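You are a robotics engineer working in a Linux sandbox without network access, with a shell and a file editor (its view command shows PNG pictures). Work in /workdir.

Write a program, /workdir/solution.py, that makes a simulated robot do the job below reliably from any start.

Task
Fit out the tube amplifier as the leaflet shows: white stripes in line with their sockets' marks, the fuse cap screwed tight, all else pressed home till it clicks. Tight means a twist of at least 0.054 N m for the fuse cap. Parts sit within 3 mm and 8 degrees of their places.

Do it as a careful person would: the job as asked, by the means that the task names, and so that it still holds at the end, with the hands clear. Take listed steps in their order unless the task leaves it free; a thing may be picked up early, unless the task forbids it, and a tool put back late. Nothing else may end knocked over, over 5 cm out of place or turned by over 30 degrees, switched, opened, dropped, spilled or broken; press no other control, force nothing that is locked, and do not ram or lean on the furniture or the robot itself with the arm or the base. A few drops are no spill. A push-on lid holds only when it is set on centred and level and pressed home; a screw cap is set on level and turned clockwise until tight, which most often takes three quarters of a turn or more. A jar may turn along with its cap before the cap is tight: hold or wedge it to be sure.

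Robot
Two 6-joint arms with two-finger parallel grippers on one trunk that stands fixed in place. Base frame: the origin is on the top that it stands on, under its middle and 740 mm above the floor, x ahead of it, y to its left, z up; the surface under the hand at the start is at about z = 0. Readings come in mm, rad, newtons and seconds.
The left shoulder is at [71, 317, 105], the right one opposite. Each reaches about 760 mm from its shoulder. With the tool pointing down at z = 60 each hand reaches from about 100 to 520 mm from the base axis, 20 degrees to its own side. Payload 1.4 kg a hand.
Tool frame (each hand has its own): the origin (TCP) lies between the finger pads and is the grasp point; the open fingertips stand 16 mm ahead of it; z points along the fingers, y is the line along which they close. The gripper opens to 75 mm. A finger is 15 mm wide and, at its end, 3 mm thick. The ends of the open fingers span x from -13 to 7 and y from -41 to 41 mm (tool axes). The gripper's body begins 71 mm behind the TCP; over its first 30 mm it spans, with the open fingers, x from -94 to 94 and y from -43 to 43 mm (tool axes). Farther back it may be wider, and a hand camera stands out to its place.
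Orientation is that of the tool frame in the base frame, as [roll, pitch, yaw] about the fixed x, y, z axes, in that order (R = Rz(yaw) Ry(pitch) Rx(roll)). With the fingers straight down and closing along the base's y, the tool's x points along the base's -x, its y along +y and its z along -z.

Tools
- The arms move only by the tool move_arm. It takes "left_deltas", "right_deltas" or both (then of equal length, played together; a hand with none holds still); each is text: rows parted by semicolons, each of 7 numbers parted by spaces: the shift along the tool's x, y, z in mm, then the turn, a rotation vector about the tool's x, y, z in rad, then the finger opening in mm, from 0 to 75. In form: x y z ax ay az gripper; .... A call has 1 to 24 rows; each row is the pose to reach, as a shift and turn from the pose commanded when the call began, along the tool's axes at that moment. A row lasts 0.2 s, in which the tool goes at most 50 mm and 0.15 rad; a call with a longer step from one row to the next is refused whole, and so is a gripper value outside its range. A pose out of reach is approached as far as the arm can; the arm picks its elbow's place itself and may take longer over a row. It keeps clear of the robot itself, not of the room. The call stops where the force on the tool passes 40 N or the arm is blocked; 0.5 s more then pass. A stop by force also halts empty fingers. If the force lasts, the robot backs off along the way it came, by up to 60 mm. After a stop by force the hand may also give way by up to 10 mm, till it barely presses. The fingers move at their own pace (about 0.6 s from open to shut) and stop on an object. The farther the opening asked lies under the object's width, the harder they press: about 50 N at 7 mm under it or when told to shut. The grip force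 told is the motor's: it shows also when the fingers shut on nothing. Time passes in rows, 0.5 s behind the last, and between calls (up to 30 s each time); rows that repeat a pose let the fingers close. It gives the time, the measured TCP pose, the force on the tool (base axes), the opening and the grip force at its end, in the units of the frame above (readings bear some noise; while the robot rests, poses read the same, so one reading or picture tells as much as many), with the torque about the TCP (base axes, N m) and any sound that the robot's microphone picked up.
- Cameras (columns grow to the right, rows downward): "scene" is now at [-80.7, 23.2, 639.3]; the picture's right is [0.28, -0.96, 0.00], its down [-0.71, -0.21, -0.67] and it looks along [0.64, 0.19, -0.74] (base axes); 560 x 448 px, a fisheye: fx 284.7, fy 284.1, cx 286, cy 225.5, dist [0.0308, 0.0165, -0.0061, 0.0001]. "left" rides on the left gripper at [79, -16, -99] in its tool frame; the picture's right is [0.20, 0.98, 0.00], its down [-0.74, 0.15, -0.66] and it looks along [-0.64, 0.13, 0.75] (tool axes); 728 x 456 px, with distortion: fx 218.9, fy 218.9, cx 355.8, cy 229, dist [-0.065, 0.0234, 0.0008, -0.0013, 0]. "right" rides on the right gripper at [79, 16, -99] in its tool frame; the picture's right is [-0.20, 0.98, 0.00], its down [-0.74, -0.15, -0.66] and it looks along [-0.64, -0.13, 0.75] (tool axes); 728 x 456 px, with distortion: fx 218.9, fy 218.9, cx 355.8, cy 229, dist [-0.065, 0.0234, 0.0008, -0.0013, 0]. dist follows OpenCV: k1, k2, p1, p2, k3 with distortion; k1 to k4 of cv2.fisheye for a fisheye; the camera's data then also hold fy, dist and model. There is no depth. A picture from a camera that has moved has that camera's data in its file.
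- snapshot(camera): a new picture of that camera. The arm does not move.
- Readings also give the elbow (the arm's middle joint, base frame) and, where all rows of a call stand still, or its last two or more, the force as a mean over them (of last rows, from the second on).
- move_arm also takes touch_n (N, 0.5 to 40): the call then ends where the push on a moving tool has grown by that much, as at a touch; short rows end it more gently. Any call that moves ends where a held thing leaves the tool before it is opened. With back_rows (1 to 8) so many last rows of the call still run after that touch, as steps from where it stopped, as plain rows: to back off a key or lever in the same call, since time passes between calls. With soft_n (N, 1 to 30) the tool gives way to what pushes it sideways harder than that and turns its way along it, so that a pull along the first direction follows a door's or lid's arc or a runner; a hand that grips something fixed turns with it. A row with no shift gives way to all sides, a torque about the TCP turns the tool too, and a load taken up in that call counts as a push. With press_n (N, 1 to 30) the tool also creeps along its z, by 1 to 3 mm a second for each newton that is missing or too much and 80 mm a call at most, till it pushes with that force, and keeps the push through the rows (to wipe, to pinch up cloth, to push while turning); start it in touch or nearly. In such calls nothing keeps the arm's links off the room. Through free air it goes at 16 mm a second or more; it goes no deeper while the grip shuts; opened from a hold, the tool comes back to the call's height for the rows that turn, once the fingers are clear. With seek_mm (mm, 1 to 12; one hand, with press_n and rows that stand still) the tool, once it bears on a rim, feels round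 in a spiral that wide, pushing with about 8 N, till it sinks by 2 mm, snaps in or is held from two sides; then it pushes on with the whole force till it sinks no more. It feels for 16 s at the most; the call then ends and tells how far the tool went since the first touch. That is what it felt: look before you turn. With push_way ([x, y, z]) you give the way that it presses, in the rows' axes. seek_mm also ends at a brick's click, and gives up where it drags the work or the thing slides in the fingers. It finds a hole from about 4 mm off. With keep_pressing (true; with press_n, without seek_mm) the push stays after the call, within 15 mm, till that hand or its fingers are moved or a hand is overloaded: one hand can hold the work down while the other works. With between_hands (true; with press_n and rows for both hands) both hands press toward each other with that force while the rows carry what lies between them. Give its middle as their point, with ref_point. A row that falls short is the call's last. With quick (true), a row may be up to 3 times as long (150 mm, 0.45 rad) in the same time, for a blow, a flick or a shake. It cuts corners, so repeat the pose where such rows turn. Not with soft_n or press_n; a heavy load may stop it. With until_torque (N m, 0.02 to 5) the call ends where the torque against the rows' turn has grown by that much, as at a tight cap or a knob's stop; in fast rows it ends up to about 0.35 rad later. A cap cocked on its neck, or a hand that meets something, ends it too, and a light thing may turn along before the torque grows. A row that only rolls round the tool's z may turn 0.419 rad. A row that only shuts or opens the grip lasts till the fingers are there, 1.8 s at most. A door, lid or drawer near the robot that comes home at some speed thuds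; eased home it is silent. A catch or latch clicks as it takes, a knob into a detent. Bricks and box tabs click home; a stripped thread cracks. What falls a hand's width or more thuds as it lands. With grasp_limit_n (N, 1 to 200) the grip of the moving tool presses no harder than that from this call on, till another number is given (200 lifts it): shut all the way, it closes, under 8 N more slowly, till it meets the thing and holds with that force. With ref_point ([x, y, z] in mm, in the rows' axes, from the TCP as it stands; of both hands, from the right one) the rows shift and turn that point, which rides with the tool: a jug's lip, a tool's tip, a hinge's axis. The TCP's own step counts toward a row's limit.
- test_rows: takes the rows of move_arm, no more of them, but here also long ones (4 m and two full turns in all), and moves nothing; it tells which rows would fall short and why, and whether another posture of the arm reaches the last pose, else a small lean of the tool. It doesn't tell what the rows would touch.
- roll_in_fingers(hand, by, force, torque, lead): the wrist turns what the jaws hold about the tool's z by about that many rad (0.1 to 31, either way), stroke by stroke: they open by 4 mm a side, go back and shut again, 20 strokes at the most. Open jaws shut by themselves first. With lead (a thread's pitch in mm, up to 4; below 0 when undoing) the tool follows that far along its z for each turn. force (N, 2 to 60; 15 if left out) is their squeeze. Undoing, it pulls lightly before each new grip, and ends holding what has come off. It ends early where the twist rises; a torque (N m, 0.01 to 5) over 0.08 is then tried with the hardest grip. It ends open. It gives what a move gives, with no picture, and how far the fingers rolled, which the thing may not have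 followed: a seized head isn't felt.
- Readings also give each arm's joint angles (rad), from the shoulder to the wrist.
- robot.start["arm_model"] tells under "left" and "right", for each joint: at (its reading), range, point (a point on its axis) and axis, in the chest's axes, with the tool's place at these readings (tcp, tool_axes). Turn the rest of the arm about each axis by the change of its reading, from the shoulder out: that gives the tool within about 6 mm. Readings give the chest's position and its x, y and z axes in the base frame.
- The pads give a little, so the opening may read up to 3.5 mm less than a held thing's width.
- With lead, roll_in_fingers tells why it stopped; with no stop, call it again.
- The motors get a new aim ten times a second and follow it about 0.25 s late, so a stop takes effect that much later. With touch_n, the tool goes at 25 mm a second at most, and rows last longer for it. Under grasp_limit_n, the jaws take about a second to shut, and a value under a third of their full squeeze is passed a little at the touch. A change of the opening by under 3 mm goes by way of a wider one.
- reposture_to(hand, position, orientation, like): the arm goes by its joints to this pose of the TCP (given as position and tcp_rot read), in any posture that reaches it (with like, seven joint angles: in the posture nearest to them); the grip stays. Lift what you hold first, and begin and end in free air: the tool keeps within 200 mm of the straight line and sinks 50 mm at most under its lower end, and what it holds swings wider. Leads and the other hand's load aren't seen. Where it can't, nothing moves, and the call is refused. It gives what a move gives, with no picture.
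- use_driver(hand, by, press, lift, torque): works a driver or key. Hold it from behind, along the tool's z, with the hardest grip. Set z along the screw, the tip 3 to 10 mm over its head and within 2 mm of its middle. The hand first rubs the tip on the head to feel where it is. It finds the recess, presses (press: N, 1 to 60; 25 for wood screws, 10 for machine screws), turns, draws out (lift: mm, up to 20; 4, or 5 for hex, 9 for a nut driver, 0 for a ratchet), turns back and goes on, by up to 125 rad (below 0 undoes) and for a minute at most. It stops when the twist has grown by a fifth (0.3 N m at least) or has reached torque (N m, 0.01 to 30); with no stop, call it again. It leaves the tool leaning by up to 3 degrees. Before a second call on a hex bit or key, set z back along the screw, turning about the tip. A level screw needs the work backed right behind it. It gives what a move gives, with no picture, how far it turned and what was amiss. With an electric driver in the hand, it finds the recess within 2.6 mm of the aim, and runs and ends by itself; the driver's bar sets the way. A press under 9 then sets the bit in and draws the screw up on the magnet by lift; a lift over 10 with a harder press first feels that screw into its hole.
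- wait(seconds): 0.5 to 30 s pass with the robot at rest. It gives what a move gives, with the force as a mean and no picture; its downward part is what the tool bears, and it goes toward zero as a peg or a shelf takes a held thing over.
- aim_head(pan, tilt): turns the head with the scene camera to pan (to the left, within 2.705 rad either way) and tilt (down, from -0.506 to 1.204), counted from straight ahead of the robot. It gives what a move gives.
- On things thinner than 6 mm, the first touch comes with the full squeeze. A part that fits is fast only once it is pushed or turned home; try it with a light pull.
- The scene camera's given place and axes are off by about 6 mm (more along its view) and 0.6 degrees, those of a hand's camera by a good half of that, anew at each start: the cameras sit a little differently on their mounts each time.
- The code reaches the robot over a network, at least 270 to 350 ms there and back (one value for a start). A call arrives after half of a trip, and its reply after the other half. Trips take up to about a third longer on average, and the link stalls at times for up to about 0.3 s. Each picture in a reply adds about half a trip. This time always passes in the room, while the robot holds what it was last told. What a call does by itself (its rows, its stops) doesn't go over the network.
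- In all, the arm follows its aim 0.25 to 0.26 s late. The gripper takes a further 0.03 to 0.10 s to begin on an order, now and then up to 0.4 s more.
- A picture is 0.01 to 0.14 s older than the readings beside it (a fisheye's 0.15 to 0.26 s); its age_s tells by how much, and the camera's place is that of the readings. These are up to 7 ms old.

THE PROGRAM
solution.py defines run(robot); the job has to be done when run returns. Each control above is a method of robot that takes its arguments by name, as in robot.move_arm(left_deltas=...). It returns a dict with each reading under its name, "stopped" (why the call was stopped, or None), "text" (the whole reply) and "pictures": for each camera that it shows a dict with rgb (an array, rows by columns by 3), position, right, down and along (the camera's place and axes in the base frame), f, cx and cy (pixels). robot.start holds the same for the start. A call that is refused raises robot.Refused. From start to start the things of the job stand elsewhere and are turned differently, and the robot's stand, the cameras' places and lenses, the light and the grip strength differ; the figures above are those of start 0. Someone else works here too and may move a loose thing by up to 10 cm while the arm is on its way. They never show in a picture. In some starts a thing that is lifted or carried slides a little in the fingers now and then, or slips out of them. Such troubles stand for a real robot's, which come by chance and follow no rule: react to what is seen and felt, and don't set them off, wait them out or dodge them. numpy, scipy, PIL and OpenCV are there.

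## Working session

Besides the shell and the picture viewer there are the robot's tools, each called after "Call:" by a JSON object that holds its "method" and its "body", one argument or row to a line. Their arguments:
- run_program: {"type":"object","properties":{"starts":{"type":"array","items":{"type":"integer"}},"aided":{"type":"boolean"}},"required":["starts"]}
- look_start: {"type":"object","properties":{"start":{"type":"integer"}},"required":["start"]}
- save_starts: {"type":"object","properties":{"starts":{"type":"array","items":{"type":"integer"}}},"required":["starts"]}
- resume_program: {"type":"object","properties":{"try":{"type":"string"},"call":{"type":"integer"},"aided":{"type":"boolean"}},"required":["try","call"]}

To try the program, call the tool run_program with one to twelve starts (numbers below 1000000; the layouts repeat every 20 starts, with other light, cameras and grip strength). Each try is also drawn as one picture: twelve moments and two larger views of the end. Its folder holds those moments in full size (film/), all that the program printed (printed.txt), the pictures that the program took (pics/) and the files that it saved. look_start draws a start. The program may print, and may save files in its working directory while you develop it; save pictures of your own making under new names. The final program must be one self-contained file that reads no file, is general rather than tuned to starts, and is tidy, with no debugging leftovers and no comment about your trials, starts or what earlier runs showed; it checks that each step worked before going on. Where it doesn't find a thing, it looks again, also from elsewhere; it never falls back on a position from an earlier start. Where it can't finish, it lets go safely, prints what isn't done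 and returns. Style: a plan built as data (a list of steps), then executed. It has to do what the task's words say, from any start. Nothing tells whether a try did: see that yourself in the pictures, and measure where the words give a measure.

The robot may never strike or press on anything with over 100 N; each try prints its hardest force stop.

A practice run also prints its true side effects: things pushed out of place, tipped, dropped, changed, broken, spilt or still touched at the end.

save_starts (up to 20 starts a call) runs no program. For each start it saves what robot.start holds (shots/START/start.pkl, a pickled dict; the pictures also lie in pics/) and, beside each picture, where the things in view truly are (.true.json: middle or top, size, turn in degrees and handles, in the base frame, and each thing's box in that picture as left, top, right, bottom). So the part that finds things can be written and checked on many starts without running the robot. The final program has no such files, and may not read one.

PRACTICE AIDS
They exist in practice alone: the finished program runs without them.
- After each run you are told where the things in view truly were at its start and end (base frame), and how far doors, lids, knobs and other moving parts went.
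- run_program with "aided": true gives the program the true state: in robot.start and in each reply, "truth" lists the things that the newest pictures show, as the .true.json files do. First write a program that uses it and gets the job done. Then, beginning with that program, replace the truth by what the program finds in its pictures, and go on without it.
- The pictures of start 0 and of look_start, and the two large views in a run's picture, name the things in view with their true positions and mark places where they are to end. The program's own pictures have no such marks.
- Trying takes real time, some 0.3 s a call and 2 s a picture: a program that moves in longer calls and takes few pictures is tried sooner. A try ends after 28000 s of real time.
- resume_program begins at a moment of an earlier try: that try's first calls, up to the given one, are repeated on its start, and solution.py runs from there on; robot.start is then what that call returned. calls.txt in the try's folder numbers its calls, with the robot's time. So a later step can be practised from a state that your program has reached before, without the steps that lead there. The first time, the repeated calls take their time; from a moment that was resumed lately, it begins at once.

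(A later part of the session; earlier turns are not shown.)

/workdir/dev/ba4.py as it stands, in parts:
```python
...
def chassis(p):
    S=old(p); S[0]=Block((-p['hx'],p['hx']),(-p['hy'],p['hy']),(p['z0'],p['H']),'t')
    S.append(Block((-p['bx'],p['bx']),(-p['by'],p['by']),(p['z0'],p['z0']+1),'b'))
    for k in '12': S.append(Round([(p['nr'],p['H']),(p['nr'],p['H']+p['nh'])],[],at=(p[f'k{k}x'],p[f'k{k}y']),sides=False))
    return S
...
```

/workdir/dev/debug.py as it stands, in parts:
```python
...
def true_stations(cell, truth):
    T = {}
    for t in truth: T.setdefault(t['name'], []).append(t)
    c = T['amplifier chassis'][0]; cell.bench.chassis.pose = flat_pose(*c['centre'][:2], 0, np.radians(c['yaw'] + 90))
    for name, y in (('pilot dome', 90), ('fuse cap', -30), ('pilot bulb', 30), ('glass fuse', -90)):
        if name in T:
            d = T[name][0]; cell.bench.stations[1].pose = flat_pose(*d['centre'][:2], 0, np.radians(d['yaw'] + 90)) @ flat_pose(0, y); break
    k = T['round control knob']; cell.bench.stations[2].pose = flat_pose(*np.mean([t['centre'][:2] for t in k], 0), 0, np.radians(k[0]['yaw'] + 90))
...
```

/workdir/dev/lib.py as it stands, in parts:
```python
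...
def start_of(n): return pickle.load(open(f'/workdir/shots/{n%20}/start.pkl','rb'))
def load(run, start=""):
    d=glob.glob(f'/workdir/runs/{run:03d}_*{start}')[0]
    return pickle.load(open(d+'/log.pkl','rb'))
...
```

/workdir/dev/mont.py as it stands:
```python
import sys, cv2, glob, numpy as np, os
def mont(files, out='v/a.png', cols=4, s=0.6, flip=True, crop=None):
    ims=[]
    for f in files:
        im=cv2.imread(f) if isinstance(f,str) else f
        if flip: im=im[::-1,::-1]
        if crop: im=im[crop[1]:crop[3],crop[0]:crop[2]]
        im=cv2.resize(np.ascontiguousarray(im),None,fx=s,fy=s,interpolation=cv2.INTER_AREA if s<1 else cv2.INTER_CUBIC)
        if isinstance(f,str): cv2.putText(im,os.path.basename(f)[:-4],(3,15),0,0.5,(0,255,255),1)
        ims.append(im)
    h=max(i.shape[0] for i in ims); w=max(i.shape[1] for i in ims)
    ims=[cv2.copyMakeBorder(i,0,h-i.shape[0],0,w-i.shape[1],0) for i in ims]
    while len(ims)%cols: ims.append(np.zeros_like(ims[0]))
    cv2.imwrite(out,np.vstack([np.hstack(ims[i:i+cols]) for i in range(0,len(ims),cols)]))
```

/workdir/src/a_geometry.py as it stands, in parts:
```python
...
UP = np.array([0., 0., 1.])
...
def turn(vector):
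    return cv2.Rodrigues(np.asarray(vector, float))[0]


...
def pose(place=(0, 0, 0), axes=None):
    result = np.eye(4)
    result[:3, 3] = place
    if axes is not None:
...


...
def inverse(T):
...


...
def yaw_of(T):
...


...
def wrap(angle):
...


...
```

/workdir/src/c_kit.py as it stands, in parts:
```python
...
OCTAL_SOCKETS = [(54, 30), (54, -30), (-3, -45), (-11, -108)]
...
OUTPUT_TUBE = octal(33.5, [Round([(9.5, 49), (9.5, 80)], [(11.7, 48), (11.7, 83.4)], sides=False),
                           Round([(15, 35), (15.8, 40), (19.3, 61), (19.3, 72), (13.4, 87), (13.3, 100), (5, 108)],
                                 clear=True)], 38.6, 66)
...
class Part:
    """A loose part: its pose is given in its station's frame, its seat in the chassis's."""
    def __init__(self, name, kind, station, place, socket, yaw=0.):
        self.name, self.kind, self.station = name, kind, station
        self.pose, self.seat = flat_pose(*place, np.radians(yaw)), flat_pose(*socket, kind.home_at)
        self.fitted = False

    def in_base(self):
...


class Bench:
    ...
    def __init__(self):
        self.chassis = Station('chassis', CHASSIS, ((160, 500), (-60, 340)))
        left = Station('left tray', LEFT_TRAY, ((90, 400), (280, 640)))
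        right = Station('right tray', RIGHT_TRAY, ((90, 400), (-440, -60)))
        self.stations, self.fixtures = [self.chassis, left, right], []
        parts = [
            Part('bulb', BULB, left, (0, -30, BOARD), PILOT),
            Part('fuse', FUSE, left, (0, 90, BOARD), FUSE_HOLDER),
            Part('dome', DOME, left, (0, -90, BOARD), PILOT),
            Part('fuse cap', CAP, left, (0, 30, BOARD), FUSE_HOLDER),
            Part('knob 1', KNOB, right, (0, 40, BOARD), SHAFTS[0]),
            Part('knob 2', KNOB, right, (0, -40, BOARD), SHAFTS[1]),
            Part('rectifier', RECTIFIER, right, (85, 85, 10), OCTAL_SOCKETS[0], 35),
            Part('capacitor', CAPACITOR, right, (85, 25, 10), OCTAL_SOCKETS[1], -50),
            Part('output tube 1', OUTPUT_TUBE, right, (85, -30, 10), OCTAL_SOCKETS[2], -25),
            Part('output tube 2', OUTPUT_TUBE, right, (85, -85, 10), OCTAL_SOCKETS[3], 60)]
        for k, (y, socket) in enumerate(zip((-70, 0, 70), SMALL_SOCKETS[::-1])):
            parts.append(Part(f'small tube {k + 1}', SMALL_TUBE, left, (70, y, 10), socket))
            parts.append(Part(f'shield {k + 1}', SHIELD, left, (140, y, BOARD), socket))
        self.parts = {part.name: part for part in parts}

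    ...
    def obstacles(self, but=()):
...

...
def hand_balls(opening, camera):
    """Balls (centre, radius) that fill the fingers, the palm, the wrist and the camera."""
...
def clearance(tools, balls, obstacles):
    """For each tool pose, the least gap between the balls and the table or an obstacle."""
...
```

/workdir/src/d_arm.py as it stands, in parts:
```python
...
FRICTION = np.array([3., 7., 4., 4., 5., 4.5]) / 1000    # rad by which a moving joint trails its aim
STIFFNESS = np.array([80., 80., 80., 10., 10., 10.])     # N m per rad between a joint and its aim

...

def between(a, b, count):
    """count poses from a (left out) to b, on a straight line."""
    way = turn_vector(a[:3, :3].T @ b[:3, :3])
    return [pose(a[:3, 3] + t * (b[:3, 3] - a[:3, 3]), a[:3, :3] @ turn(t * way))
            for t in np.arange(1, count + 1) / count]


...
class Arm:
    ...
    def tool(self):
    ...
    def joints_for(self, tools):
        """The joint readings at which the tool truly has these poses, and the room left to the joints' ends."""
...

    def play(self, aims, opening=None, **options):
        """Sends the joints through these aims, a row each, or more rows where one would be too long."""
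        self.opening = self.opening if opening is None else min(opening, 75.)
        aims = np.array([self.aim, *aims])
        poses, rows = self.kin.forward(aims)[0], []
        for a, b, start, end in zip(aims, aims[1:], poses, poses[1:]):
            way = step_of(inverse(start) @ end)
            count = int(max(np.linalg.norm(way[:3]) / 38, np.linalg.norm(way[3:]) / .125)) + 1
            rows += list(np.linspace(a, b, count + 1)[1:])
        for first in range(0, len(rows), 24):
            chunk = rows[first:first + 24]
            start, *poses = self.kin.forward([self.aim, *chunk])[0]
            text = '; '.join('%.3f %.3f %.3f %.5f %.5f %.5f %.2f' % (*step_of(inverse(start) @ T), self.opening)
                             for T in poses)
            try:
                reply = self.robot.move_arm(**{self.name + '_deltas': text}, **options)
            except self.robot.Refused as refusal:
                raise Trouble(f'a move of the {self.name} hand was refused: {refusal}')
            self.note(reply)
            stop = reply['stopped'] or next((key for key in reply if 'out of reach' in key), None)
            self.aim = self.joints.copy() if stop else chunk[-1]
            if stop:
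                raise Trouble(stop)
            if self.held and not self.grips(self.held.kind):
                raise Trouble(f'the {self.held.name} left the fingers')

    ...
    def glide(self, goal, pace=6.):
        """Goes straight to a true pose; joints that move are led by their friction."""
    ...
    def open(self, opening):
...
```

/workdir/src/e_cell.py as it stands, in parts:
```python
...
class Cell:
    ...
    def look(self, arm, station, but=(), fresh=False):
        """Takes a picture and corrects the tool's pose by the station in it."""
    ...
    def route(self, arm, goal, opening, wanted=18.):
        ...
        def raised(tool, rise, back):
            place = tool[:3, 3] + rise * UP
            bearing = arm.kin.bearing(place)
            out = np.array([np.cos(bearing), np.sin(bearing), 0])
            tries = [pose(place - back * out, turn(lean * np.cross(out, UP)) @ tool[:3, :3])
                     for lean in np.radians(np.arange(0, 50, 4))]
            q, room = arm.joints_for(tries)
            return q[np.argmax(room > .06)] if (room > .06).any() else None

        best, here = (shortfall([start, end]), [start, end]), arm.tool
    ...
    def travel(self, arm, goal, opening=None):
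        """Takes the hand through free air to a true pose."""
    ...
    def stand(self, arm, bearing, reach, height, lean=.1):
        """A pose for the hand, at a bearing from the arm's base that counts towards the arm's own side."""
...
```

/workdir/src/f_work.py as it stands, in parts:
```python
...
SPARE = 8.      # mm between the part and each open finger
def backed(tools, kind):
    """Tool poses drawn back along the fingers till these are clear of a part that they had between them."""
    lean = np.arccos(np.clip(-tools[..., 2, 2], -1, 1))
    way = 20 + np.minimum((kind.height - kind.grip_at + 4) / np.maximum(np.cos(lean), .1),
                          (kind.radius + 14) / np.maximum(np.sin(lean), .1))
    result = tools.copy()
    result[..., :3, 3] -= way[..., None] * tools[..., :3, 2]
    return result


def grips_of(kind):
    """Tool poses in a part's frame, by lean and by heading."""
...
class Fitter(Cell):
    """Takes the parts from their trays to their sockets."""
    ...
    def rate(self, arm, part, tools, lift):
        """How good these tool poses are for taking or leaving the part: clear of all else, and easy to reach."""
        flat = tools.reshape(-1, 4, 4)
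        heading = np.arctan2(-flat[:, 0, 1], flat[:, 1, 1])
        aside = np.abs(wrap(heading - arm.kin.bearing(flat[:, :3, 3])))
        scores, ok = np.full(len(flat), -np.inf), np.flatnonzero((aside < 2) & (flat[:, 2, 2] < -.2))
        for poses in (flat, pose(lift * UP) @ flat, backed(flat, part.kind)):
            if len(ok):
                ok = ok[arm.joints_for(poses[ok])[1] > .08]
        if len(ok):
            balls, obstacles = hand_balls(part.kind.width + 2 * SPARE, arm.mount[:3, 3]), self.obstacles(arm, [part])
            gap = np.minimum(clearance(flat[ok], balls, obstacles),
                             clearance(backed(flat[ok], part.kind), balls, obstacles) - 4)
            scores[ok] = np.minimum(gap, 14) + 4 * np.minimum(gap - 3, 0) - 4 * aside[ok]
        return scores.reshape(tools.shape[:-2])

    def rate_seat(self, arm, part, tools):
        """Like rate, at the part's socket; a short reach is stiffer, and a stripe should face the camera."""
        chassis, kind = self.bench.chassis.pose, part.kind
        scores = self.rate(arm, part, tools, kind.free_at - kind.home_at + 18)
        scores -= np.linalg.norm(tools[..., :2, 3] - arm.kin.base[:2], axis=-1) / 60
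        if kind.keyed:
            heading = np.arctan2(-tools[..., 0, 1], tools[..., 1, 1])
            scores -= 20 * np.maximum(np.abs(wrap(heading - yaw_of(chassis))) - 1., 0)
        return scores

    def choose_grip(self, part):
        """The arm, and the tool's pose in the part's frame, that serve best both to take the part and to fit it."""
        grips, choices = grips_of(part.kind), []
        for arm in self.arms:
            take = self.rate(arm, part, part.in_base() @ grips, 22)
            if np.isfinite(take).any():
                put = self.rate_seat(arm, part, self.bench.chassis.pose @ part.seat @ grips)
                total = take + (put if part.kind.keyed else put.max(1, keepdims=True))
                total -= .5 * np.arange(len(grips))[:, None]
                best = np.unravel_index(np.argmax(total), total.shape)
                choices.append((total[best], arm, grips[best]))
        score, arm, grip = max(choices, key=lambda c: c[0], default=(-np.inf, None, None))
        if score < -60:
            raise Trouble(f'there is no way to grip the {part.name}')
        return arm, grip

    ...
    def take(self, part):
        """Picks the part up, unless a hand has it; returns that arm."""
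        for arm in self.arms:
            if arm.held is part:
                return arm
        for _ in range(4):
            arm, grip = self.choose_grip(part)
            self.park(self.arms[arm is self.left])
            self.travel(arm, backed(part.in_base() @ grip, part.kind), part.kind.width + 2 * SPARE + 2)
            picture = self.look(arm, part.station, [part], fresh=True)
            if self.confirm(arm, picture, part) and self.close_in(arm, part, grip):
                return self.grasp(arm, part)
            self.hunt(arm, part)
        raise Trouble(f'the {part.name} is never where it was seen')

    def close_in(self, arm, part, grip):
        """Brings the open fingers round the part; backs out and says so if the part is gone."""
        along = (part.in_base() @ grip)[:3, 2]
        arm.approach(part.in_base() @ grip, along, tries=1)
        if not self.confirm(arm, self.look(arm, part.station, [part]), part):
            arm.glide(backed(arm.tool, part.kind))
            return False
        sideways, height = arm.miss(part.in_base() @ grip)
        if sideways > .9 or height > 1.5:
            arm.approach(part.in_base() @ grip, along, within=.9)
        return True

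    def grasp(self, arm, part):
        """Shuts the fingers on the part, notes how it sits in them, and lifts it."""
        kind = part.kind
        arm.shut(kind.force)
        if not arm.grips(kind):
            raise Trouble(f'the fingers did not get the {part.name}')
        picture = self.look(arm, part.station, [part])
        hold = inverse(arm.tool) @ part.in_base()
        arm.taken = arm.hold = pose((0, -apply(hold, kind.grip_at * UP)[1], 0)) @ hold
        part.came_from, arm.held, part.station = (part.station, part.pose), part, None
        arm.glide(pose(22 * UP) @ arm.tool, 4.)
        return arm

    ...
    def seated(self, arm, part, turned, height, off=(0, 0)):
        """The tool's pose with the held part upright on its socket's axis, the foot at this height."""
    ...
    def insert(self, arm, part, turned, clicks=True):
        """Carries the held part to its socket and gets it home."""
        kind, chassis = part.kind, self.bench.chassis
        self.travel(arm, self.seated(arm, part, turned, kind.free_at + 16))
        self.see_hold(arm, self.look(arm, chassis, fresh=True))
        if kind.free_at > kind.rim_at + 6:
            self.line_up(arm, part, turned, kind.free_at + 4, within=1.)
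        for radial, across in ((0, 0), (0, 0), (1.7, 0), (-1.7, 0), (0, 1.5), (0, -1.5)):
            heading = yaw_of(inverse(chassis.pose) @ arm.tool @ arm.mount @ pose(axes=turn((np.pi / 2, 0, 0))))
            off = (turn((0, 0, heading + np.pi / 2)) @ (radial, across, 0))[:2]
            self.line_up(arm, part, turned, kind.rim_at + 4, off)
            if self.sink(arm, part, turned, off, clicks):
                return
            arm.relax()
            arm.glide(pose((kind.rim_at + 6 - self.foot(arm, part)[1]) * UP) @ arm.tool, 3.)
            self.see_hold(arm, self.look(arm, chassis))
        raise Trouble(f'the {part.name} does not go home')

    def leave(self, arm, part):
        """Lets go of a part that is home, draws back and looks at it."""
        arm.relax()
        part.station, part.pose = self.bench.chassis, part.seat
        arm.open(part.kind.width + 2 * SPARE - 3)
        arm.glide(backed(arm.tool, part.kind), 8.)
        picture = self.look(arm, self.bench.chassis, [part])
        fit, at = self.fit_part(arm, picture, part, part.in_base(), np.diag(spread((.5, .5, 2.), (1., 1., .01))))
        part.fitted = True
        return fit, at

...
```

```bash
cd /workdir && export OMP_NUM_THREADS=1 && cat > dev/t6.py <<'E'
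exec(open('dev/lib.py').read())
exec('def true_stations'+open('dev/debug.py').read().split('def true_stations')[1].split('_picture =')[0])
class R: pass
n=int(sys.argv[1]); r=R(); r.start=start_of(n); F=Fitter(r); true_stations(F,json.load(open(f'shots/{n}/pics/000_scene.true.json'))['things'])
for a in F.arms: a.joints=a.joints_for(F.stand(a,.8,220,190))[0][0]
print(F.right.kin.limits.T, F.right.kin.points, F.right.kin.axes)
for _,name in PLAN:
    p=F.bench.parts[name]
    if name==sys.argv[2]: break
    p.station,p.pose=F.bench.chassis,p.seat
arm=F.right if sys.argv[3]=='r' else F.left
g=grips_of(p.kind)
np.set_printoptions(precision=0,linewidth=250)
idx=list(range(-12,13))
def show(title,A):
    print(title); print('    ',' '.join('%4d'%(10*i) for i in idx))
    for k,row in enumerate(A): print('%4d'%(5*k),' '.join('%4.0f'%row[i] if np.isfinite(row[i]) else '   .' for i in idx))
for title,T,lift in (('take',p.in_base()@g,22),('put',F.bench.chassis.pose@p.seat@g,p.kind.free_at-p.kind.home_at+18)):
    flat=T.reshape(-1,4,4)
    for nm,P in (('at',flat),('lift',pose(lift*UP)@flat),('backed',backed(flat,p.kind))):
        rm=arm.joints_for(P)[1].reshape(T.shape[:2]); show(title+' room '+nm,np.where(rm>0,rm*100,np.inf)[::1])
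    show(title+' gap',clearance(flat,hand_balls(p.kind.width+16,arm.mount[:3,3]),F.obstacles(arm,[p])).reshape(T.shape[:2]))
print(np.degrees(yaw_of(p.in_base())), p.in_base()[:3,3], (F.bench.chassis.pose@p.seat)[:3,3])
E
python3 dev/t6.py 9 "output tube 2" r
```

```text
[[-2.58 -1.54  0.03 -1.54  0.03 -2.06]
 [ 3.02  2.06  3.05  1.54  3.11  2.06]] [[  60.1 -300.1   64.2]
 [  80.1 -300.   105.1]
 [ 196.5 -299.3  342.1]
 [ 448.2 -297.8  358.9]
 [ 485.8 -297.6  283.9]
 [ 445.4 -297.7  249.7]] [[ 0.    0.    1.  ]
 [-0.01  1.    0.  ]
 [-0.01  1.    0.  ]
 [-0.01  1.    0.  ]
 [-1.   -0.01  0.03]
 [-0.03  0.   -1.  ]]
take room at
     -120 -110 -100  -90  -80  -70  -60  -50  -40  -30  -20  -10    0   10   20   30   40   50   60   70   80   90  100  110  120
   0   38   38   38   38   38   38   38   38   38   38   38   38   38   38   38   38   38   37   20    1    .    .    .    .    .
   5   41   43   44   45   45   46   46   46   46   45   44   43   42   41   40   38   36   31   13    .    .    .    .    .    .
  10   44   47   49   51   52   53   53   53   53   52   50   48   46   43   41   38   34   24    6    .    .    .    .    .    .
  15   47   51   54   57   59   60   61   61   60   58   56   53   49   45   41   37   32   17    .    .    .    .    .    .    .
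  20   49   54   59   59   58   57   57   57   57   58   60   57   52   47   41   35   28   10    .    .    .    .    .    .    .
  25   50   57   56   53   51   50   49   49   50   52   54   57   55   48   40   33   21    3    .    .    .    .    .    .    .
  30   51   55   51   47   44   42   41   42   43   45   48   52   57   48   39   30   13    .    .    .    .    .    .    .    .
  35   52   51   46   41   37   35   34   34   35   38   42   48   54   48   37   23    4    .    .    .    .    .    .    .    .
  40   52   48   41   35   30   27   26   26   28   32   37   43   50   47   34   14    .    .    .    .    .    .    .    .    .
  45   51   44   36   29   23   20   18   19   21   25   31   39   48   45   26    5    .    .    .    .    .    .    .    .    .
  50   49   41   31   23   16   12   11   11   13   18   25   35   45   40   16    .    .    .    .    .    .    .    .    .    .
  55   40   39   27   17    9    5    3    3    6   12   20   31   43   30    4    .    .    .    .    .    .    .    .    .    .
  60   28   36   22   11    2    .    .    .    .    5   14   27   41   17    .    .    .    .    .    .    .    .    .    .    .
  65   14   35   18    4    .    .    .    .    .    .    9   24   38    3    .    .    .    .    .    .    .    .    .    .    .
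take room lift
     -120 -110 -100  -90  -80  -70  -60  -50  -40  -30  -20  -10    0   10   20   30   40   50   60   70   80   90  100  110  120
   0   29   30   30   30   30   30   29   29   30   30   30   30   30   29   29   29   29   28   20    1    .    .    .    .    .
   5   33   34   35   36   36   37   37   37   37   36   36   35   33   32   31   29   27   26   13    .    .    .    .    .    .
  10   35   38   40   42   43   44   45   44   44   43   41   39   37   34   32   29   26   23    6    .    .    .    .    .    .
  15   38   42   45   48   50   51   52   52   51   49   47   44   40   36   32   28   23   17    .    .    .    .    .    .    .
  20   40   45   50   54   57   59   60   59   58   56   53   48   43   38   32   26   20   10    .    .    .    .    .    .    .
  25   41   48   54   60   59   58   57   57   58   60   58   52   46   39   31   24   17    3    .    .    .    .    .    .    .
  30   42   51   59   55   52   51   50   50   51   53   56   56   48   39   30   21   13    .    .    .    .    .    .    .    .
  35   43   53   54   49   46   43   42   42   44   47   51   56   50   39   28   18    4    .    .    .    .    .    .    .    .
  40   43   55   49   43   39   36   35   35   37   40   45   51   51   38   25   13    .    .    .    .    .    .    .    .    .
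  45   41   52   44   37   32   28   27   27   29   33   39   47   51   36   22    5    .    .    .    .    .    .    .    .    .
  50   39   49   39   31   25   21   19   20   22   27   34   42   51   33   16    .    .    .    .    .    .    .    .    .    .
  55   36   46   35   25   18   13   12   12   15   20   28   38   50   29    4    .    .    .    .    .    .    .    .    .    .
  60   28   44   30   19   11    6    4    4    7   13   22   35   47   17    .    .    .    .    .    .    .    .    .    .    .
  65   14   40   26   12    3    .    .    .    .    6   17   31   38    3    .    .    .    .    .    .    .    .    .    .    .
take room backed
     -120 -110 -100  -90  -80  -70  -60  -50  -40  -30  -20  -10    0   10   20   30   40   50   60   70   80   90  100  110  120
   0   12   12   12   12   12   12   12   12   12   12   12   12   12   12   12   12   11   11   10    1    .    .    .    .    .
   5   15   16   17   18   19   19   19   19   19   19   18   17   16   14   13   11   10    8    6    .    .    .    .    .    .
  10   17   20   22   24   25   26   27   26   26   25   23   21   19   16   13   10    7    5    2    .    .    .    .    .    .
  15   19   23   26   29   31   33   33   33   32   30   28   25   21   17   13    9    4    0    .    .    .    .    .    .    .
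  20   19   24   29   33   37   39   40   39   38   36   32   28   23   17   11    6    0    .    .    .    .    .    .    .    .
  25   18   25   32   37   41   44   46   45   43   40   35   30   23   16    9    2    .    .    .    .    .    .    .    .    .
  30   16   25   33   40   45   49   51   50   48   43   37   30   22   14    5    .    .    .    .    .    .    .    .    .    .
  35   13   23   32   41   48   53   52   53   51   46   38   29   19   10    0    .    .    .    .    .    .    .    .    .    .
  40   12   23   34   45   49   45   43   43   46   50   41   31   19    9    .    .    .    .    .    .    .    .    .    .    .
  45   11   23   36   47   40   35   33   33   37   42   44   32   19    7    .    .    .    .    .    .    .    .    .    .    .
  50    8   22   36   41   32   27   24   24   28   35   44   31   17    4    .    .    .    .    .    .    .    .    .    .    .
  55    3   19   35   35   25   18   15   16   20   28   38   29   13    .    .    .    .    .    .    .    .    .    .    .    .
  60    .   11   31   29   18   10    7    8   13   22   34   25    2    .    .    .    .    .    .    .    .    .    .    .    .
  65    .    .   23   25   12    3    .    .    5   16   30   12    .    .    .    .    .    .    .    .    .    .    .    .    .
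take gap
     -120 -110 -100  -90  -80  -70  -60  -50  -40  -30  -20  -10    0   10   20   30   40   50   60   70   80   90  100  110  120
   0   46   46   46   46   46   46   46   46   46   46   46   46   46   47   47   47   47   47   46   46   46   46   46   46   46
   5   46   46   46   46   46   46   46   46   46   46   46   46   46   46   47   47   47   46   46   46   46   46   46   46   46
  10   46   45   45   45   45   45   45   45   45   45   46   46   46   46   46   47   46   46   46   46   46   45   45   45   45
  15   45   45   45   45   45   45   45   45   45   45   45   45   45   46   46   46   46   46   45   45   45   45   45   45   45
  20   45   45   45   45   45   45   45   45   45   45   45   45   45   46   46   46   46   46   45   45   45   45   45   45   45
  25   45   45   45   45   45   45   45   45   45   45   45   45   45   45   46   46   46   45   45   45   45   45   45   45   45
  30   45   45   45   45   45   45   45   45   45   45   45   45   45   45   46   46   46   45   45   45   45   45   45   45   45
  35   45   45   44   44   44   44   44   44   44   44   44   45   45   45   46   46   46   45   45   45   44   44   44   44   44
  40   45   45   44   44   44   44   44   44   44   44   44   45   45   45   46   46   46   45   45   45   44   44   44   44   44
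  45   45   45   44   44   44   44   44   44   44   44   44   45   45   45   46   46   46   45   45   45   44   44   44   44   44
  50   45   45   45   45   45   45   45   45   45   45   45   45   45   45   46   46   46   45   45   45   45   45   45   45   45
  55   39   43   43   43   43   43   43   43   43   45   45   45   45   45   46   46   46   45   45   45   45   45   45   43   43
  60   30   31   31   31   31   31   31   31   31   34   39   39   39   39   39   39   39   39   39   39   39   39   38   31   31
  65   20   20   20   20   20   20   20   20   20   23   28   28   28   28   28   28   28   28   28   28   28   28   27   20   20
put room at
     -120 -110 -100  -90  -80  -70  -60  -50  -40  -30  -20  -10    0   10   20   30   40   50   60   70   80   90  100  110  120
   0    .    .    .    .    .    .    .    .    9    7    4    2    .    .    .    .    .    .    .    .    .    .    .    .    .
   5    .    .    .    .    .    .    .    .    1    2    2    2    2    2    2    2    1    1    1    1    1    1    1    1    1
  10    .    .    .    .    .    .    .    .    .    .    .    2    5    8   11   13   15   17   18   19   19   18   18   16   14
  15    .    .    .    .    .    .    .    .    .    .    .    1    8   13   19   23   27   31   33   34   35   34   32   30   26
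  20    .    .    .    .    .    .    .    .    .    .    .    1   10   18   26   33   39   44   47   49   49   48   46   42   37
  25    .    .    .    .    .    .    .    .    .    .    .    .   11   23   33   43   50   56   61   63   63   62   59   54   48
  30    .    .    .    .    .    .    .    .    .    .    .    .   13   27   40   52   61   69   74   77   77   76   72   66   58
  35    .    .    .    .    .    .    .    .    .    .    .    .   14   31   47   61   72   81   87   90   91   89   85   78   68
  40    .    .    .    .    .    .    .    .    .    .    .    .   14   35   54   70   84   94  100   97   97   98   98   90   79
  45    .    .    .    .    .    .    .    .    .    .    .    .   14   38   61   80   95   94   89   86   85   87   91   97   90
  50    .    .    .    .    .    .    .    .    .    .    .    .   12   41   68   81   92   84   78   75   74   76   80   87   87
  55    .    .    .    .    .    .    .    .    .    .    .    .   10   44   63   73   84   74   68   64   63   65   70   78   80
  60    .    .    .    .    .    .    .    .    .    .    .    .    6   46   54   65   75   65   58   54   53   55   60   68   73
  65    .    .    .    .    .    .    .    .    .    .    .    .    .   40   46   57   66   56   49   45   44   46   51   59   66
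put room lift
     -120 -110 -100  -90  -80  -70  -60  -50  -40  -30  -20  -10    0   10   20   30   40   50   60   70   80   90  100  110  120
   0    .    .    .    .    .    .    .    .    .    .    .    .    .    .    .    .    .    .    .    .    .    .    .    .    .
   5    .    .    .    .    .    .    .    .    .    .    .    .    .    .    .    .    .    .    .    .    .    .    .    .    .
  10    .    .    .    .    .    .    .    .    .    .    .    .    .    .    .    .    .    1    2    3    3    3    2    1    .
  15    .    .    .    .    .    .    .    .    .    .    .    .    .    .    4    9   14   17   19   21   21   20   19   16   12
  20    .    .    .    .    .    .    .    .    .    .    .    .    .    4   13   20   26   31   34   36   37   36   33   29   24
  25    .    .    .    .    .    .    .    .    .    .    .    .    .    9   20   30   38   44   48   51   51   50   47   42   35
  30    .    .    .    .    .    .    .    .    .    .    .    .    .   14   28   40   49   57   62   65   66   64   60   54   46
  35    .    .    .    .    .    .    .    .    .    .    .    .    0   19   35   49   61   69   75   79   80   78   73   66   56
  40    .    .    .    .    .    .    .    .    .    .    .    .    1   23   42   59   72   82   89   93   94   92   87   79   67
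  45    .    .    .    .    .    .    .    .    .    .    .    .    1   26   49   68   84   95   99   96   95   97  100   91   78
  50    .    .    .    .    .    .    .    .    .    .    .    .    .   29   56   79   92   94   88   85   84   86   90   97   87
  55    .    .    .    .    .    .    .    .    .    .    .    .    .   32   63   73   85   84   77   74   73   75   79   87   80
  60    .    .    .    .    .    .    .    .    .    .    .    .    .   35   54   65   79   74   67   63   62   64   69   77   73
  65    .    .    .    .    .    .    .    .    .    .    .    .    .   37   46   57   72   64   57   53   52   54   59   68   66
put room backed
     -120 -110 -100  -90  -80  -70  -60  -50  -40  -30  -20  -10    0   10   20   30   40   50   60   70   80   90  100  110  120
   0    .    .    .    .    .    .    .    .    .    .    .    .    .    .    .    .    .    .    .    .    .    .    .    .    .
   5    .    .    .    .    .    .    .    .    .    .    .    .    .    .    .    .    .    .    .    .    .    .    .    .    .
  10    .    .    .    .    .    .    .    .    .    .    .    .    .    .    .    .    .    .    .    .    .    .    .    .    .
  15    .    .    .    .    .    .    .    .    .    .    .    .    .    .    .    .    .    3    6    7    8    7    5    1    .
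  20    .    .    .    .    .    .    .    .    .    .    .    .    .    .    .    5   13   18   22   25   25   24   21   16   10
  25    .    .    .    .    .    .    .    .    .    .    .    .    .    .    4   15   25   32   37   40   41   39   35   29   21
  30    .    .    .    .    .    .    .    .    .    .    .    .    .    .   10   24   36   44   51   54   55   53   49   41   32
  35    .    .    .    .    .    .    .    .    .    .    .    .    .    .   16   32   46   56   63   67   68   66   61   53   41
  40    .    .    .    .    .    .    .    .    .    .    .    .    .    1   24   43   58   70   78   83   84   81   76   66   53
  45    .    .    .    .    .    .    .    .    .    .    .    .    .    6   31   53   71   85   90   86   85   87   91   80   65
  50    .    .    .    .    .    .    .    .    .    .    .    .    .    9   38   64   84   86   77   72   71   74   80   90   77
  55    .    .    .    .    .    .    .    .    .    .    .    .    .   10   44   66   78   74   65   60   58   61   68   78   73
  60    .    .    .    .    .    .    .    .    .    .    .    .    .   10   50   57   70   62   53   47   46   49   56   67   64
  65    .    .    .    .    .    .    .    .    .    .    .    .    .    7   41   48   62   51   41   36   35   37   45   56   56
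put gap
     -120 -110 -100  -90  -80  -70  -60  -50  -40  -30  -20  -10    0   10   20   30   40   50   60   70   80   90  100  110  120
   0   19   18   18   18   18   18   19   18   12    7    2   -0   -1   -3   -6  -10  -13  -10   -6    2   11    7   -2   -9  -12
   5   19   18   18   18   18   18   19   14    9    4    1   -1    0   -3   -4  -10  -10   -6   -2    6   14   11    2   -5   -9
  10   19   18   17   17   18   19   17   10    5    1   -1   -1    0   -2   -5   -7   -7   -3    3   10   18   14    6   -0   -5
  15   19   18   17   17   18   19   12    6    2   -1   -2   -1    0   -0   -4   -5   -4    1    7   14   18   17   11    5   -1
  20   18   18   17   17   18   15    8    2   -2   -4   -3    0    1    1   -2   -2    1    6   12   19   18   17   16    9    3
  25   13   18   17   17   17   10    4   -2   -5   -6   -4    1    1    2    1    2    5   10   16   19   17   17   17   13    8
  30    9   14   16   17   13    5   -1   -5   -8   -7   -3    1    2    3    3    5    9   14   20   18   17   17   17   18   12
  35    3    2    6   16    8    1   -5   -9  -11   -8   -2    1    4    4    5    8   13   19   20   18   17   17   17   18   16
  40   -5   -9   -3   12    4   -4   -9  -12  -12   -8   -1    1    5    5    8   12   17   22   20   18   17   17   17   18   20
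  45   -6  -15   -7    4   -1   -8  -12  -15  -13   -8   -1    2    5    7   11   15   19   22   19   18   17   17   17   18   20
  50  -10  -17   -8   -7   -8  -12  -15  -17  -15   -6   -1    4    6    9   13   15   19   21   19   18   17   17   17   18   20
  55  -12  -17   -8  -15  -18  -16  -19  -19  -14   -5   -0    5    8   12   13   15   19   21   19   18   17   17   17   19   21
  60  -16  -16   -8  -16  -19  -19  -23  -22  -12   -6    0    6    9   12   13   16   19   21   19   18   17   17   18   19   21
  65  -17  -14  -13  -17  -21  -21  -27  -21  -11   -6    2    7   11   12   13   16   20   21   19   18   17   17   18   19   21
53.99999999999999 [ 297. -311.   10.] [267.  74.  46.]
```

```bash
cd /workdir && ls runs | tail -8; d=$(ls -d runs/014* | head -1); ls $d; ls $d/pics | head -8; head -12 $d/calls.txt | cut -c1-200; cat $d/pics/$(ls $d/pics | grep json | head -1); du -sh runs; df -h . | tail -1; cat dev/mont.py; sed -n 1,60p dev/exp.py
```

```text
012_start4
012_start5
012_start8
013_start0
014_start1
014_start12
014_start3
014_start5
calls.txt
film
film.png
out.pkl
pics
printed.txt
solution.py
000_left.json
000_left.png
000_right.json
000_right.png
000_scene.json
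000_scene.png
002_left.json
002_left.png
1 2.8 s move_arm
2 3.1 s snapshot
3 6.8 s move_arm
4 7.2 s snapshot
5 10.2 s move_arm
6 10.6 s snapshot
7 13.1 s move_arm
8 15.2 s move_arm
9 17.2 s move_arm
10 19.3 s move_arm
11 19.6 s snapshot
12 22.8 s move_arm
{"position": [80.6, 523.0, 224.3], "right": [-0.2039, 0.9789, 0.0155], "down": [0.7406, 0.1439, 0.6563], "along": [0.6402, 0.1453, -0.7543], "f": 218.9, "cx": 355.8, "cy": 229.0, "fy": 218.9, "dist": [-0.065, 0.0234, 0.0008, -0.0013, 0], "model": "radial", "age_s": 0.055}1002M	runs
/dev/vda        252G  2.5G   79G   3% /
import sys, cv2, glob, numpy as np, os
def mont(files, out='v/a.png', cols=4, s=0.6, flip=True, crop=None):
    ims=[]
    for f in files:
        im=cv2.imread(f) if isinstance(f,str) else f
        if flip: im=im[::-1,::-1]
        if crop: im=im[crop[1]:crop[3],crop[0]:crop[2]]
        im=cv2.resize(np.ascontiguousarray(im),None,fx=s,fy=s,interpolation=cv2.INTER_AREA if s<1 else cv2.INTER_CUBIC)
        if isinstance(f,str): cv2.putText(im,os.path.basename(f)[:-4],(3,15),0,0.5,(0,255,255),1)
        ims.append(im)
    h=max(i.shape[0] for i in ims); w=max(i.shape[1] for i in ims)
    ims=[cv2.copyMakeBorder(i,0,h-i.shape[0],0,w-i.shape[1],0) for i in ims]
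    while len(ims)%cols: ims.append(np.zeros_like(ims[0]))
    cv2.imwrite(out,np.vstack([np.hstack(ims[i:i+cols]) for i in range(0,len(ims),cols)]))
PAD = np.array([-.5, 0, 8.])
def grip_pose(part_pose, kind, heading, lean):
    T = leaning((0, 0, 0), heading, lean)
    T[:3, 3] = apply(part_pose, (0, 0, kind.grip_at)) - T[:3, :3] @ PAD
    return T
def up(T, h): return pose((0, 0, h)) @ T
def scores(cell, arm, part, at, heads, lean, rise):
    b = arm.kin.bearing(at[:3, 3])
    G = np.array([grip_pose(at, part.kind, h, lean) for h in heads])
    room = np.minimum(arm.joints_for(G)[1], arm.joints_for([up(T, rise) for T in G])[1])
    gap = clearance(G, hand_balls(part.kind.width + 14, arm.mount[:3, 3]), cell.bench.obstacles([part]))
    return np.minimum(gap, 12) - 4 * np.abs(wrap(heads - b)) - 100 * (room < .05), gap, room
def plan(cell, arm, part, leans, keyed=False):
    seat = cell.bench.chassis.pose @ part.seat; out = []
    heads = np.radians(np.arange(-100, 141, 10)); d = wrap(yaw_of(seat) - yaw_of(part.in_base())) if keyed else 0
    for lean in np.radians(leans):
        a = scores(cell, arm, part, part.in_base(), heads, lean, 40); b = scores(cell, arm, part, seat, heads + d, lean, 40 + (45 if part.kind is SHIELD else 0))
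        i, j = (np.argmax(a[0] + b[0]),) * 2 if keyed else (np.argmax(a[0]), np.argmax(b[0]))
        out.append((a[0][i] + b[0][j] - 6 * lean, lean, heads[i], heads[j] + d, a[1][i], a[2][i], b[1][j], b[2][j]))
    o = max(out, key=lambda o: o[0]); print(part.name, 'score %.1f' % o[0], 'lean, headings', np.degrees(o[1:4]).round(), 'gap, room', np.array(o[4:]))
    return o[1:4]
def settle(arm, goal, tol=.4, tries=4, pace=8.):
    for k in range(tries):
        e = goal[:3, 3] - arm.tool[:3, 3]
        if k and np.hypot(*e[:2]) < tol and abs(e[2]) < 1: break
        arm.shift(goal, pace)
    print('   settle', k, goal[:3, 3] - arm.tool[:3, 3])
def look(cell, arm, station, tag, but=(), fresh=False):
    p = arm.picture(); before = arm.tool
    f = cell.sight(arm, station, p, but, fresh)
    p.shot.update(view=f.view, station=station.name, tag=tag, tool=arm.tool, stations=[s.pose for s in cell.bench.stations])
    print('   look', cell.robot.n, tag, 'support %.2f n %d' % (f.support, f.count), deg(step_of(inverse(before) @ arm.tool)))
    return p
def fit_hold(arm, pic, use=False):
    ed = lambda v: seen_edges([(np.eye(4), arm.held.kind.solids)], [], inverse(v)[:3, 3], 1.)
    at = inverse(arm.hold) @ pose(PAD)
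    root = carried(at, np.diag(spread((1.5, .5, 1.), (1., 3., .01))))
    f = Fit(pic, inverse(arm.mount) @ arm.hold, ed, root)
    new = arm.mount @ f.view
    print('   hold support %.2f n %d' % (f.support, f.count), 'step', deg(step_of(inverse(arm.hold) @ new)))
    pic.shot.update(hold_fit=new)
    if use and f.support > .4: arm.hold = new
def pick(cell, arm, part, heading, lean, force=20):
    st = part.station; kind = part.kind
    G = lambda: grip_pose(part.in_base(), kind, heading, lean)
    clear = kind.height - kind.grip_at + 9 + 15
    cell.travel(arm, up(G(), clear), min(75, kind.width + 18))
    look(cell, arm, st, part.name + ' hover', fresh=True)
    settle(arm, up(G(), clear - 5), .8, 2)
    arm.shift(up(G(), 6)); look(cell, arm, st, part.name + ' near')
    settle(arm, G(), .6, 3)
    arm.play([arm.aim] * 6, 0, grasp_limit_n=force); print('   width', arm.width, arm.reply[arm.name + '_grip_force'], arm.force)
    look(cell, arm, st, part.name + ' shut', but=[part])
    hold = inverse(arm.tool) @ part.in_base(); c = apply(hold, (0, 0, kind.grip_at)); print('   off centre', c - PAD)
    arm.hold = pose((0, -c[1], 0)) @ hold; arm.held = part; part.station = None
    arm.shift(up(arm.tool, 30), 6); print('   width', arm.width, arm.force)
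    fit_hold(arm, look(cell, arm, st, part.name + ' lifted'))
def tool_for(arm, place, heading):
    way = yaw_of(leaning((0, 0, 0), heading, 0)[:3, :3] @ np.eye(3)) 
    y = arm.hold[1, :3]
```

```bash
cd /workdir && python3 - <<'E'
import re
def sub(path, old, new, count=1):
    s=open(path).read()
    assert s.count(old)>=1, (path, old)
    open(path,'w').write(s.replace(old,new) if count==0 else s.replace(old,new,count))
# geometry helper
sub('src/d_arm.py','''def between(a, b, count):''','''def heading_of(tools):
    return np.arctan2(-tools[..., 0, 1], tools[..., 1, 1])


def between(a, b, count):''')
sub('src/d_arm.py','''    def play(self, aims''','''    def outward(self, tools, lean):
        """These poses with the fingers leaning further away from the arm's base."""
        bearing, result = self.kin.bearing(tools[..., :3, 3]), tools.copy()
        axis = np.stack([np.sin(bearing), -np.cos(bearing), 0 * bearing], -1)
        result[..., :3, :3] = Rotation.from_rotvec(lean * axis).as_matrix() @ tools[..., :3, :3]
        return result

    def eased(self, tool, most=EASE):
        """A pose in free air, leaning outward as far as the wrist needs to reach it."""
        tries = [self.outward(tool, lean) for lean in np.arange(0, most + .01, .04)]
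        room = self.joints_for(tries)[1]
        return tries[np.argmax(np.minimum(room, .07))]

    def play(self, aims''')
sub('src/d_arm.py','''STIFFNESS = ''','''EASE = .2                                                # rad by which a hand in free air may lean to reach
STIFFNESS = ''')
sub('src/e_cell.py','''            place = tool[:3, 3] + rise * UP
            bearing = arm.kin.bearing(place)
            out = np.array([np.cos(bearing), np.sin(bearing), 0])
            tries = [pose(place - back * out, turn(lean * np.cross(out, UP)) @ tool[:3, :3])
                     for lean in np.radians(np.arange(0, 50, 4))]
            q, room = arm.joints_for(tries)
            return q[np.argmax(room > .06)] if (room > .06).any() else None
''','''            bearing = arm.kin.bearing(tool[:3, 3])
            q, room = arm.joints_for(arm.eased(pose((-back * np.cos(bearing), -back * np.sin(bearing), rise)) @ tool, .8))
            return q[0] if room[0] > .05 else None
''')
sub('src/c_kit.py','''            Part('output tube 1', OUTPUT_TUBE, right, (85, -30, 10), OCTAL_SOCKETS[2], -25),
            Part('output tube 2', OUTPUT_TUBE, right, (85, -85, 10), OCTAL_SOCKETS[3], 60)]''','''            Part('output tube 1', OUTPUT_TUBE, right, (85, -85, 10), OCTAL_SOCKETS[3], 60),
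            Part('output tube 2', OUTPUT_TUBE, right, (85, -30, 10), OCTAL_SOCKETS[2], -25)]''')
sub('src/c_kit.py','''        self.fitted = False
''','''        self.came_from, self.fitted = (station, self.pose), False
''')
sub('src/f_work.py','''    way = 20 + np''','''    way = 17 + np''')
sub('src/f_work.py','''        heading = np.arctan2(-flat[:, 0, 1], flat[:, 1, 1])
        aside = np.abs(wrap(heading - arm.kin.bearing(flat[:, :3, 3])))
        scores, ok = np.full(len(flat), -np.inf), np.flatnonzero((aside < 2) & (flat[:, 2, 2] < -.2))
        for poses in (flat, pose(lift * UP) @ flat, backed(flat, part.kind)):
            if len(ok):
                ok = ok[arm.joints_for(poses[ok])[1] > .08]
        if len(ok):
            balls, obstacles = hand_balls(part.kind.width + 2 * SPARE, arm.mount[:3, 3]), self.obstacles(arm, [part])
            gap = np.minimum(clearance(flat[ok], balls, obstacles),
                             clearance(backed(flat[ok], part.kind), balls, obstacles) - 4)
            scores[ok] = np.minimum(gap, 14) + 4 * np.minimum(gap - 3, 0) - 4 * aside[ok]
''','''        aside = np.abs(wrap(heading_of(flat) - arm.kin.bearing(flat[:, :3, 3])))
        scores, ok = np.full(len(flat), -np.inf), np.flatnonzero((aside < 2) & (flat[:, 2, 2] < -.2))
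        back = backed(flat, part.kind)
        for choices in ([flat], [pose(lift * UP) @ flat], [back, arm.outward(back, EASE - .05)]):
            if len(ok):
                ok = ok[np.max([arm.joints_for(poses[ok])[1] for poses in choices], 0) > .08]
        if len(ok):
            balls, obstacles = hand_balls(part.kind.width + 2 * SPARE, arm.mount[:3, 3]), self.obstacles(arm, [part])
            gap = np.minimum(clearance(flat[ok], balls, obstacles), clearance(back[ok], balls, obstacles) - 4)
            reach = np.linalg.norm(flat[ok, :2, 3] - arm.kin.base[:2], axis=1)
            scores[ok] = np.minimum(gap, 9) + 4 * np.minimum(gap - 3, 0) - 4 * aside[ok] - (reach / 300) ** 2
''')
sub('src/f_work.py','''        scores = self.rate(arm, part, tools, kind.free_at - kind.home_at + 18)
        scores -= np.linalg.norm(tools[..., :2, 3] - arm.kin.base[:2], axis=-1) / 60
        if kind.keyed:
            heading = np.arctan2(-tools[..., 0, 1], tools[..., 1, 1])
            scores -= 20 * np.maximum(np.abs(wrap(heading - yaw_of(chassis))) - 1., 0)
''','''        scores = self.rate(arm, part, tools, kind.free_at - kind.home_at + 8)
        scores -= (np.linalg.norm(tools[..., :2, 3] - arm.kin.base[:2], axis=-1) / 300) ** 2
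        if kind.keyed:
            scores -= 10 * np.maximum(np.abs(wrap(heading_of(tools) - yaw_of(chassis))) - 1., 0)
''')
sub('src/f_work.py','''total -= .5 * np.arange(len(grips))[:, None]''','''total -= np.arange(len(grips))[:, None]''')
sub('src/f_work.py','''self.travel(arm, backed(part.in_base() @ grip, part.kind), part.kind''','''self.travel(arm, arm.eased(backed(part.in_base() @ grip, part.kind)), part.kind''')
sub('src/f_work.py','''arm.glide(backed(arm.tool, part.kind))''','''arm.glide(arm.eased(backed(arm.tool, part.kind)))''')
sub('src/f_work.py','''arm.glide(backed(arm.tool, part.kind), 8.)''','''arm.glide(arm.eased(backed(arm.tool, part.kind)), 8.)''')
sub('src/f_work.py','''        picture = self.look(arm, part.station, [part])
        hold =''','''        self.look(arm, part.station, [part])
        hold =''')
sub('src/f_work.py','''self.travel(arm, self.seated(arm, part, turned, kind.free_at + 16))''','''self.travel(arm, arm.eased(self.seated(arm, part, turned, kind.free_at + 16)))''')
sub('src/f_work.py','''            heading = yaw_of(inverse(chassis.pose) @ arm.tool @ arm.mount @ pose(axes=turn((np.pi / 2, 0, 0))))
            off = (turn((0, 0, heading + np.pi / 2)) @ (radial, across, 0))[:2]
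''','''            off = (turn(heading_of(inverse(chassis.pose) @ arm.tool) * UP) @ (radial, across, 0))[:2]
''')
E
export OMP_NUM_THREADS=1; (python3 dev/t3.py "range(0,20,2)" > v/p0.txt &  python3 dev/t3.py "range(1,20,2)" > v/p1.txt; wait); cat v/p0.txt v/p1.txt | sort -n; python3 dev/t3.py "[0,9]" all
```

```text
0 [326. 152.] 0 k1 r L15 h32>60 g4/7|k2 r L5 h62>60 g5/8|rr l L30 h-23>-50 g11/18|cr l L40 h-58>-0 g11/11|o1 r L15 h92>40 g11/23|o2 r L20 h17>50 g45/11 5s
1 [300. 167.] -6 k1 l L15 h-69>-36 g4/7|k2 r L5 h71>64 g5/8|rr l L25 h-4>-46 g10/17|cr l L30 h-59>-16 g8/7|o1 r L10 h91>24 g15/25|o2 r L20 h26>44 g45/11 5s
2 [315. 152.] 10 k1 r L10 h41>60 g4/7|k2 r L5 h71>60 g5/8|rr l L25 h-4>-30 g10/17|cr l L30 h-59>-0 g8/7|o1 r L15 h101>50 g11/23|o2 r L20 h26>60 g45/11 5s
3 [374. 175.] 13 k1 l L20 h-69>-27 g4/7|k2 r L20 h11>53 g4/7|rr l L25 h-24>-47 g9/22|cr l L35 h-59>3 g13/7|o1 r L20 h91>43 g22/25|o2 l L45 h-64>-27 g45/12 5s
4 [374. 175.] -16 k1 l L15 h-65>-26 g4/7|k2 r L20 h15>64 g4/7|rr l L25 h-20>-66 g11/19|cr l L40 h-55>-16 g11/11|o1 r L20 h95>24 g15/23|o2 l L45 h-60>-46 g45/9 5s
5 [361. 188.] -1 k1 l L20 h-63>-31 g4/7|k2 r L20 h7>59 g4/7|rr l L25 h-28>-61 g9/22|cr l L35 h-63>-11 g13/7|o1 r L20 h97>39 g15/23|o2 l L45 h-58>-31 g45/9 5s
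6 [353. 154.] -6 k1 r L15 h16>64 g4/7|k2 r L20 h-14>64 g4/7|rr l L40 h-29>-66 g13/11|cr l L50 h-64>-16 g18/8|o1 r L15 h86>24 g18/25|o2 r L25 h31>54 g45/10 5s
7 [331. 179.] 4 k1 r L15 h26>64 g4/7|k2 r L20 h6>64 g4/7|rr l L30 h-19>-46 g11/18|cr l L35 h-64>-6 g13/7|o1 r L15 h96>44 g11/23|o2 r L25 h31>64 g45/10 5s
8 [309. 158.] -2 k1 l L10 h-76>-42 g4/7|k2 r L5 h64>68 g5/8|rr l L20 h-11>-42 g10/18|cr l L30 h-66>-12 g8/7|o1 r L10 h84>28 g15/25|o2 r L20 h19>48 g45/11 5s
9 [309. 174.] -17 k1 l L15 h-66>-37 g4/7|k2 r L20 h14>63 g4/7|rr l L20 h-21>-67 g10/20|cr l L30 h-66>-27 g8/7|o1 r L15 h94>23 g11/23|o2 r L25 h29>43 g45/10 5s
10 [275. 168.] -15 k1 r L15 h31>75 g4/7|k2 r L20 h1>75 g4/7|rr l L25 h-24>-75 g9/22|cr l L35 h-59>-25 g13/7|o1 r L10 h91>15 g15/25|o2 r L20 h26>35 g45/11 5s
11 [289. 183.] -5 k1 l L15 h-75>-35 g4/7|k2 r L5 h75>65 g5/8|rr l L20 h-10>-55 g10/20|cr l L30 h-55>-15 g8/7|o1 r L15 h105>35 g11/23|o2 r L20 h30>45 g45/11 5s
12 [327. 175.] 9 k1 r L15 h24>69 g4/7|k2 r L20 h4>59 g4/7|rr l L30 h-21>-51 g10/20|cr l L40 h-56>-1 g17/8|o1 r L15 h94>39 g18/25|o2 r L25 h39>69 g45/10 5s
13 [344. 152.] 2 k1 r L15 h18>62 g4/7|k2 r L20 h-12>62 g4/7|rr l L40 h-27>-58 g13/11|cr l L45 h-62>-8 g18/8|o1 r L15 h88>32 g18/25|o2 r L20 h23>52 g45/11 5s
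14 [349. 157.] -16 k1 l L20 h-68>-36 g4/7|k2 r L20 h2>64 g4/7|rr l L30 h-23>-66 g11/18|cr l L40 h-58>-16 g11/11|o1 r L15 h92>24 g11/23|o2 r L25 h27>44 g45/10 5s
15 [321. 179.] -3 k1 l L20 h-68>-33 g4/7|k2 r L20 h2>67 g4/7|rr l L30 h-13>-53 g11/18|cr l L35 h-58>-13 g13/7|o1 r L15 h102>37 g11/23|o2 r L25 h37>57 g45/10 5s
16 [348. 158.] -17 k1 l L20 h-67>-37 g4/7|k2 r L20 h13>63 g4/7|rr l L25 h-12>-67 g11/19|cr l L35 h-57>-27 g13/7|o1 r L15 h103>23 g11/23|o2 r L25 h38>43 g45/10 5s
17 [301. 163.] -24 k1 l L20 h-71>-34 g4/7|k2 r L5 h69>66 g5/8|rr l L25 h-26>-84 g9/22|cr l L35 h-61>-34 g13/7|o1 r L15 h89>6 g18/25|o2 r L20 h24>26 g45/11 5s
18 [324. 183.] -20 k1 l L15 h-68>-30 g4/7|k2 r L10 h62>70 g4/7|rr l L20 h-23>-70 g10/20|cr l L30 h-68>-30 g8/7|o1 r L15 h92>20 g11/23|o2 r L25 h27>40 g45/10 5s
19 [367. 157.] 14 k1 r L15 h30>64 g4/7|k2 r L20 h10>54 g4/7|rr l L25 h-25>-46 g9/22|cr l L35 h-60>4 g13/7|o1 r L20 h90>44 g22/25|o2 r L25 h35>74 g45/10 5s
0 [326. 152.] 0 bb l L0 h37>-30 g5/7|fe l L0 h57>-10 g10/4|de l L0 h27>-30 g12/11|fp l L0 h47>-10 g6/12|k1 r L15 h32>60 g4/7|k2 r L5 h62>60 g5/8|s1 l L0 h17>-30 g9/12|s2 l L5 h37>10 g10/10|s3 l L10 h47>-0 g15/10|s1 l L5 h17>-30 g21/12|s2 l L5 h27>-10 g17/7|s3 l L5 h37>-0 g34/7|rr l L30 h-23>-50 g11/18|cr l L40 h-58>-0 g11/11|o1 r L15 h92>40 g11/23|o2 r L20 h17>50 g45/11 5s
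9 [309. 174.] -17 bb l L0 h50>-17 g5/7|fe l L0 h60>3 g10/4|de l L0 h30>-17 g12/11|fp l L0 h60>3 g6/12|k1 l L15 h-66>-37 g4/7|k2 r L20 h14>63 g4/7|s1 l L0 h20>-27 g9/12|s2 l L5 h40>-7 g10/10|s3 l L10 h50>-17 g15/10|s1 l L5 h20>-27 g21/12|s2 l L5 h30>-17 g17/7|s3 l L5 h40>3 g34/7|rr l L20 h-21>-67 g10/20|cr l L30 h-66>-27 g8/7|o1 r L15 h94>23 g11/23|o2 r L25 h29>43 g45/10 5s
```

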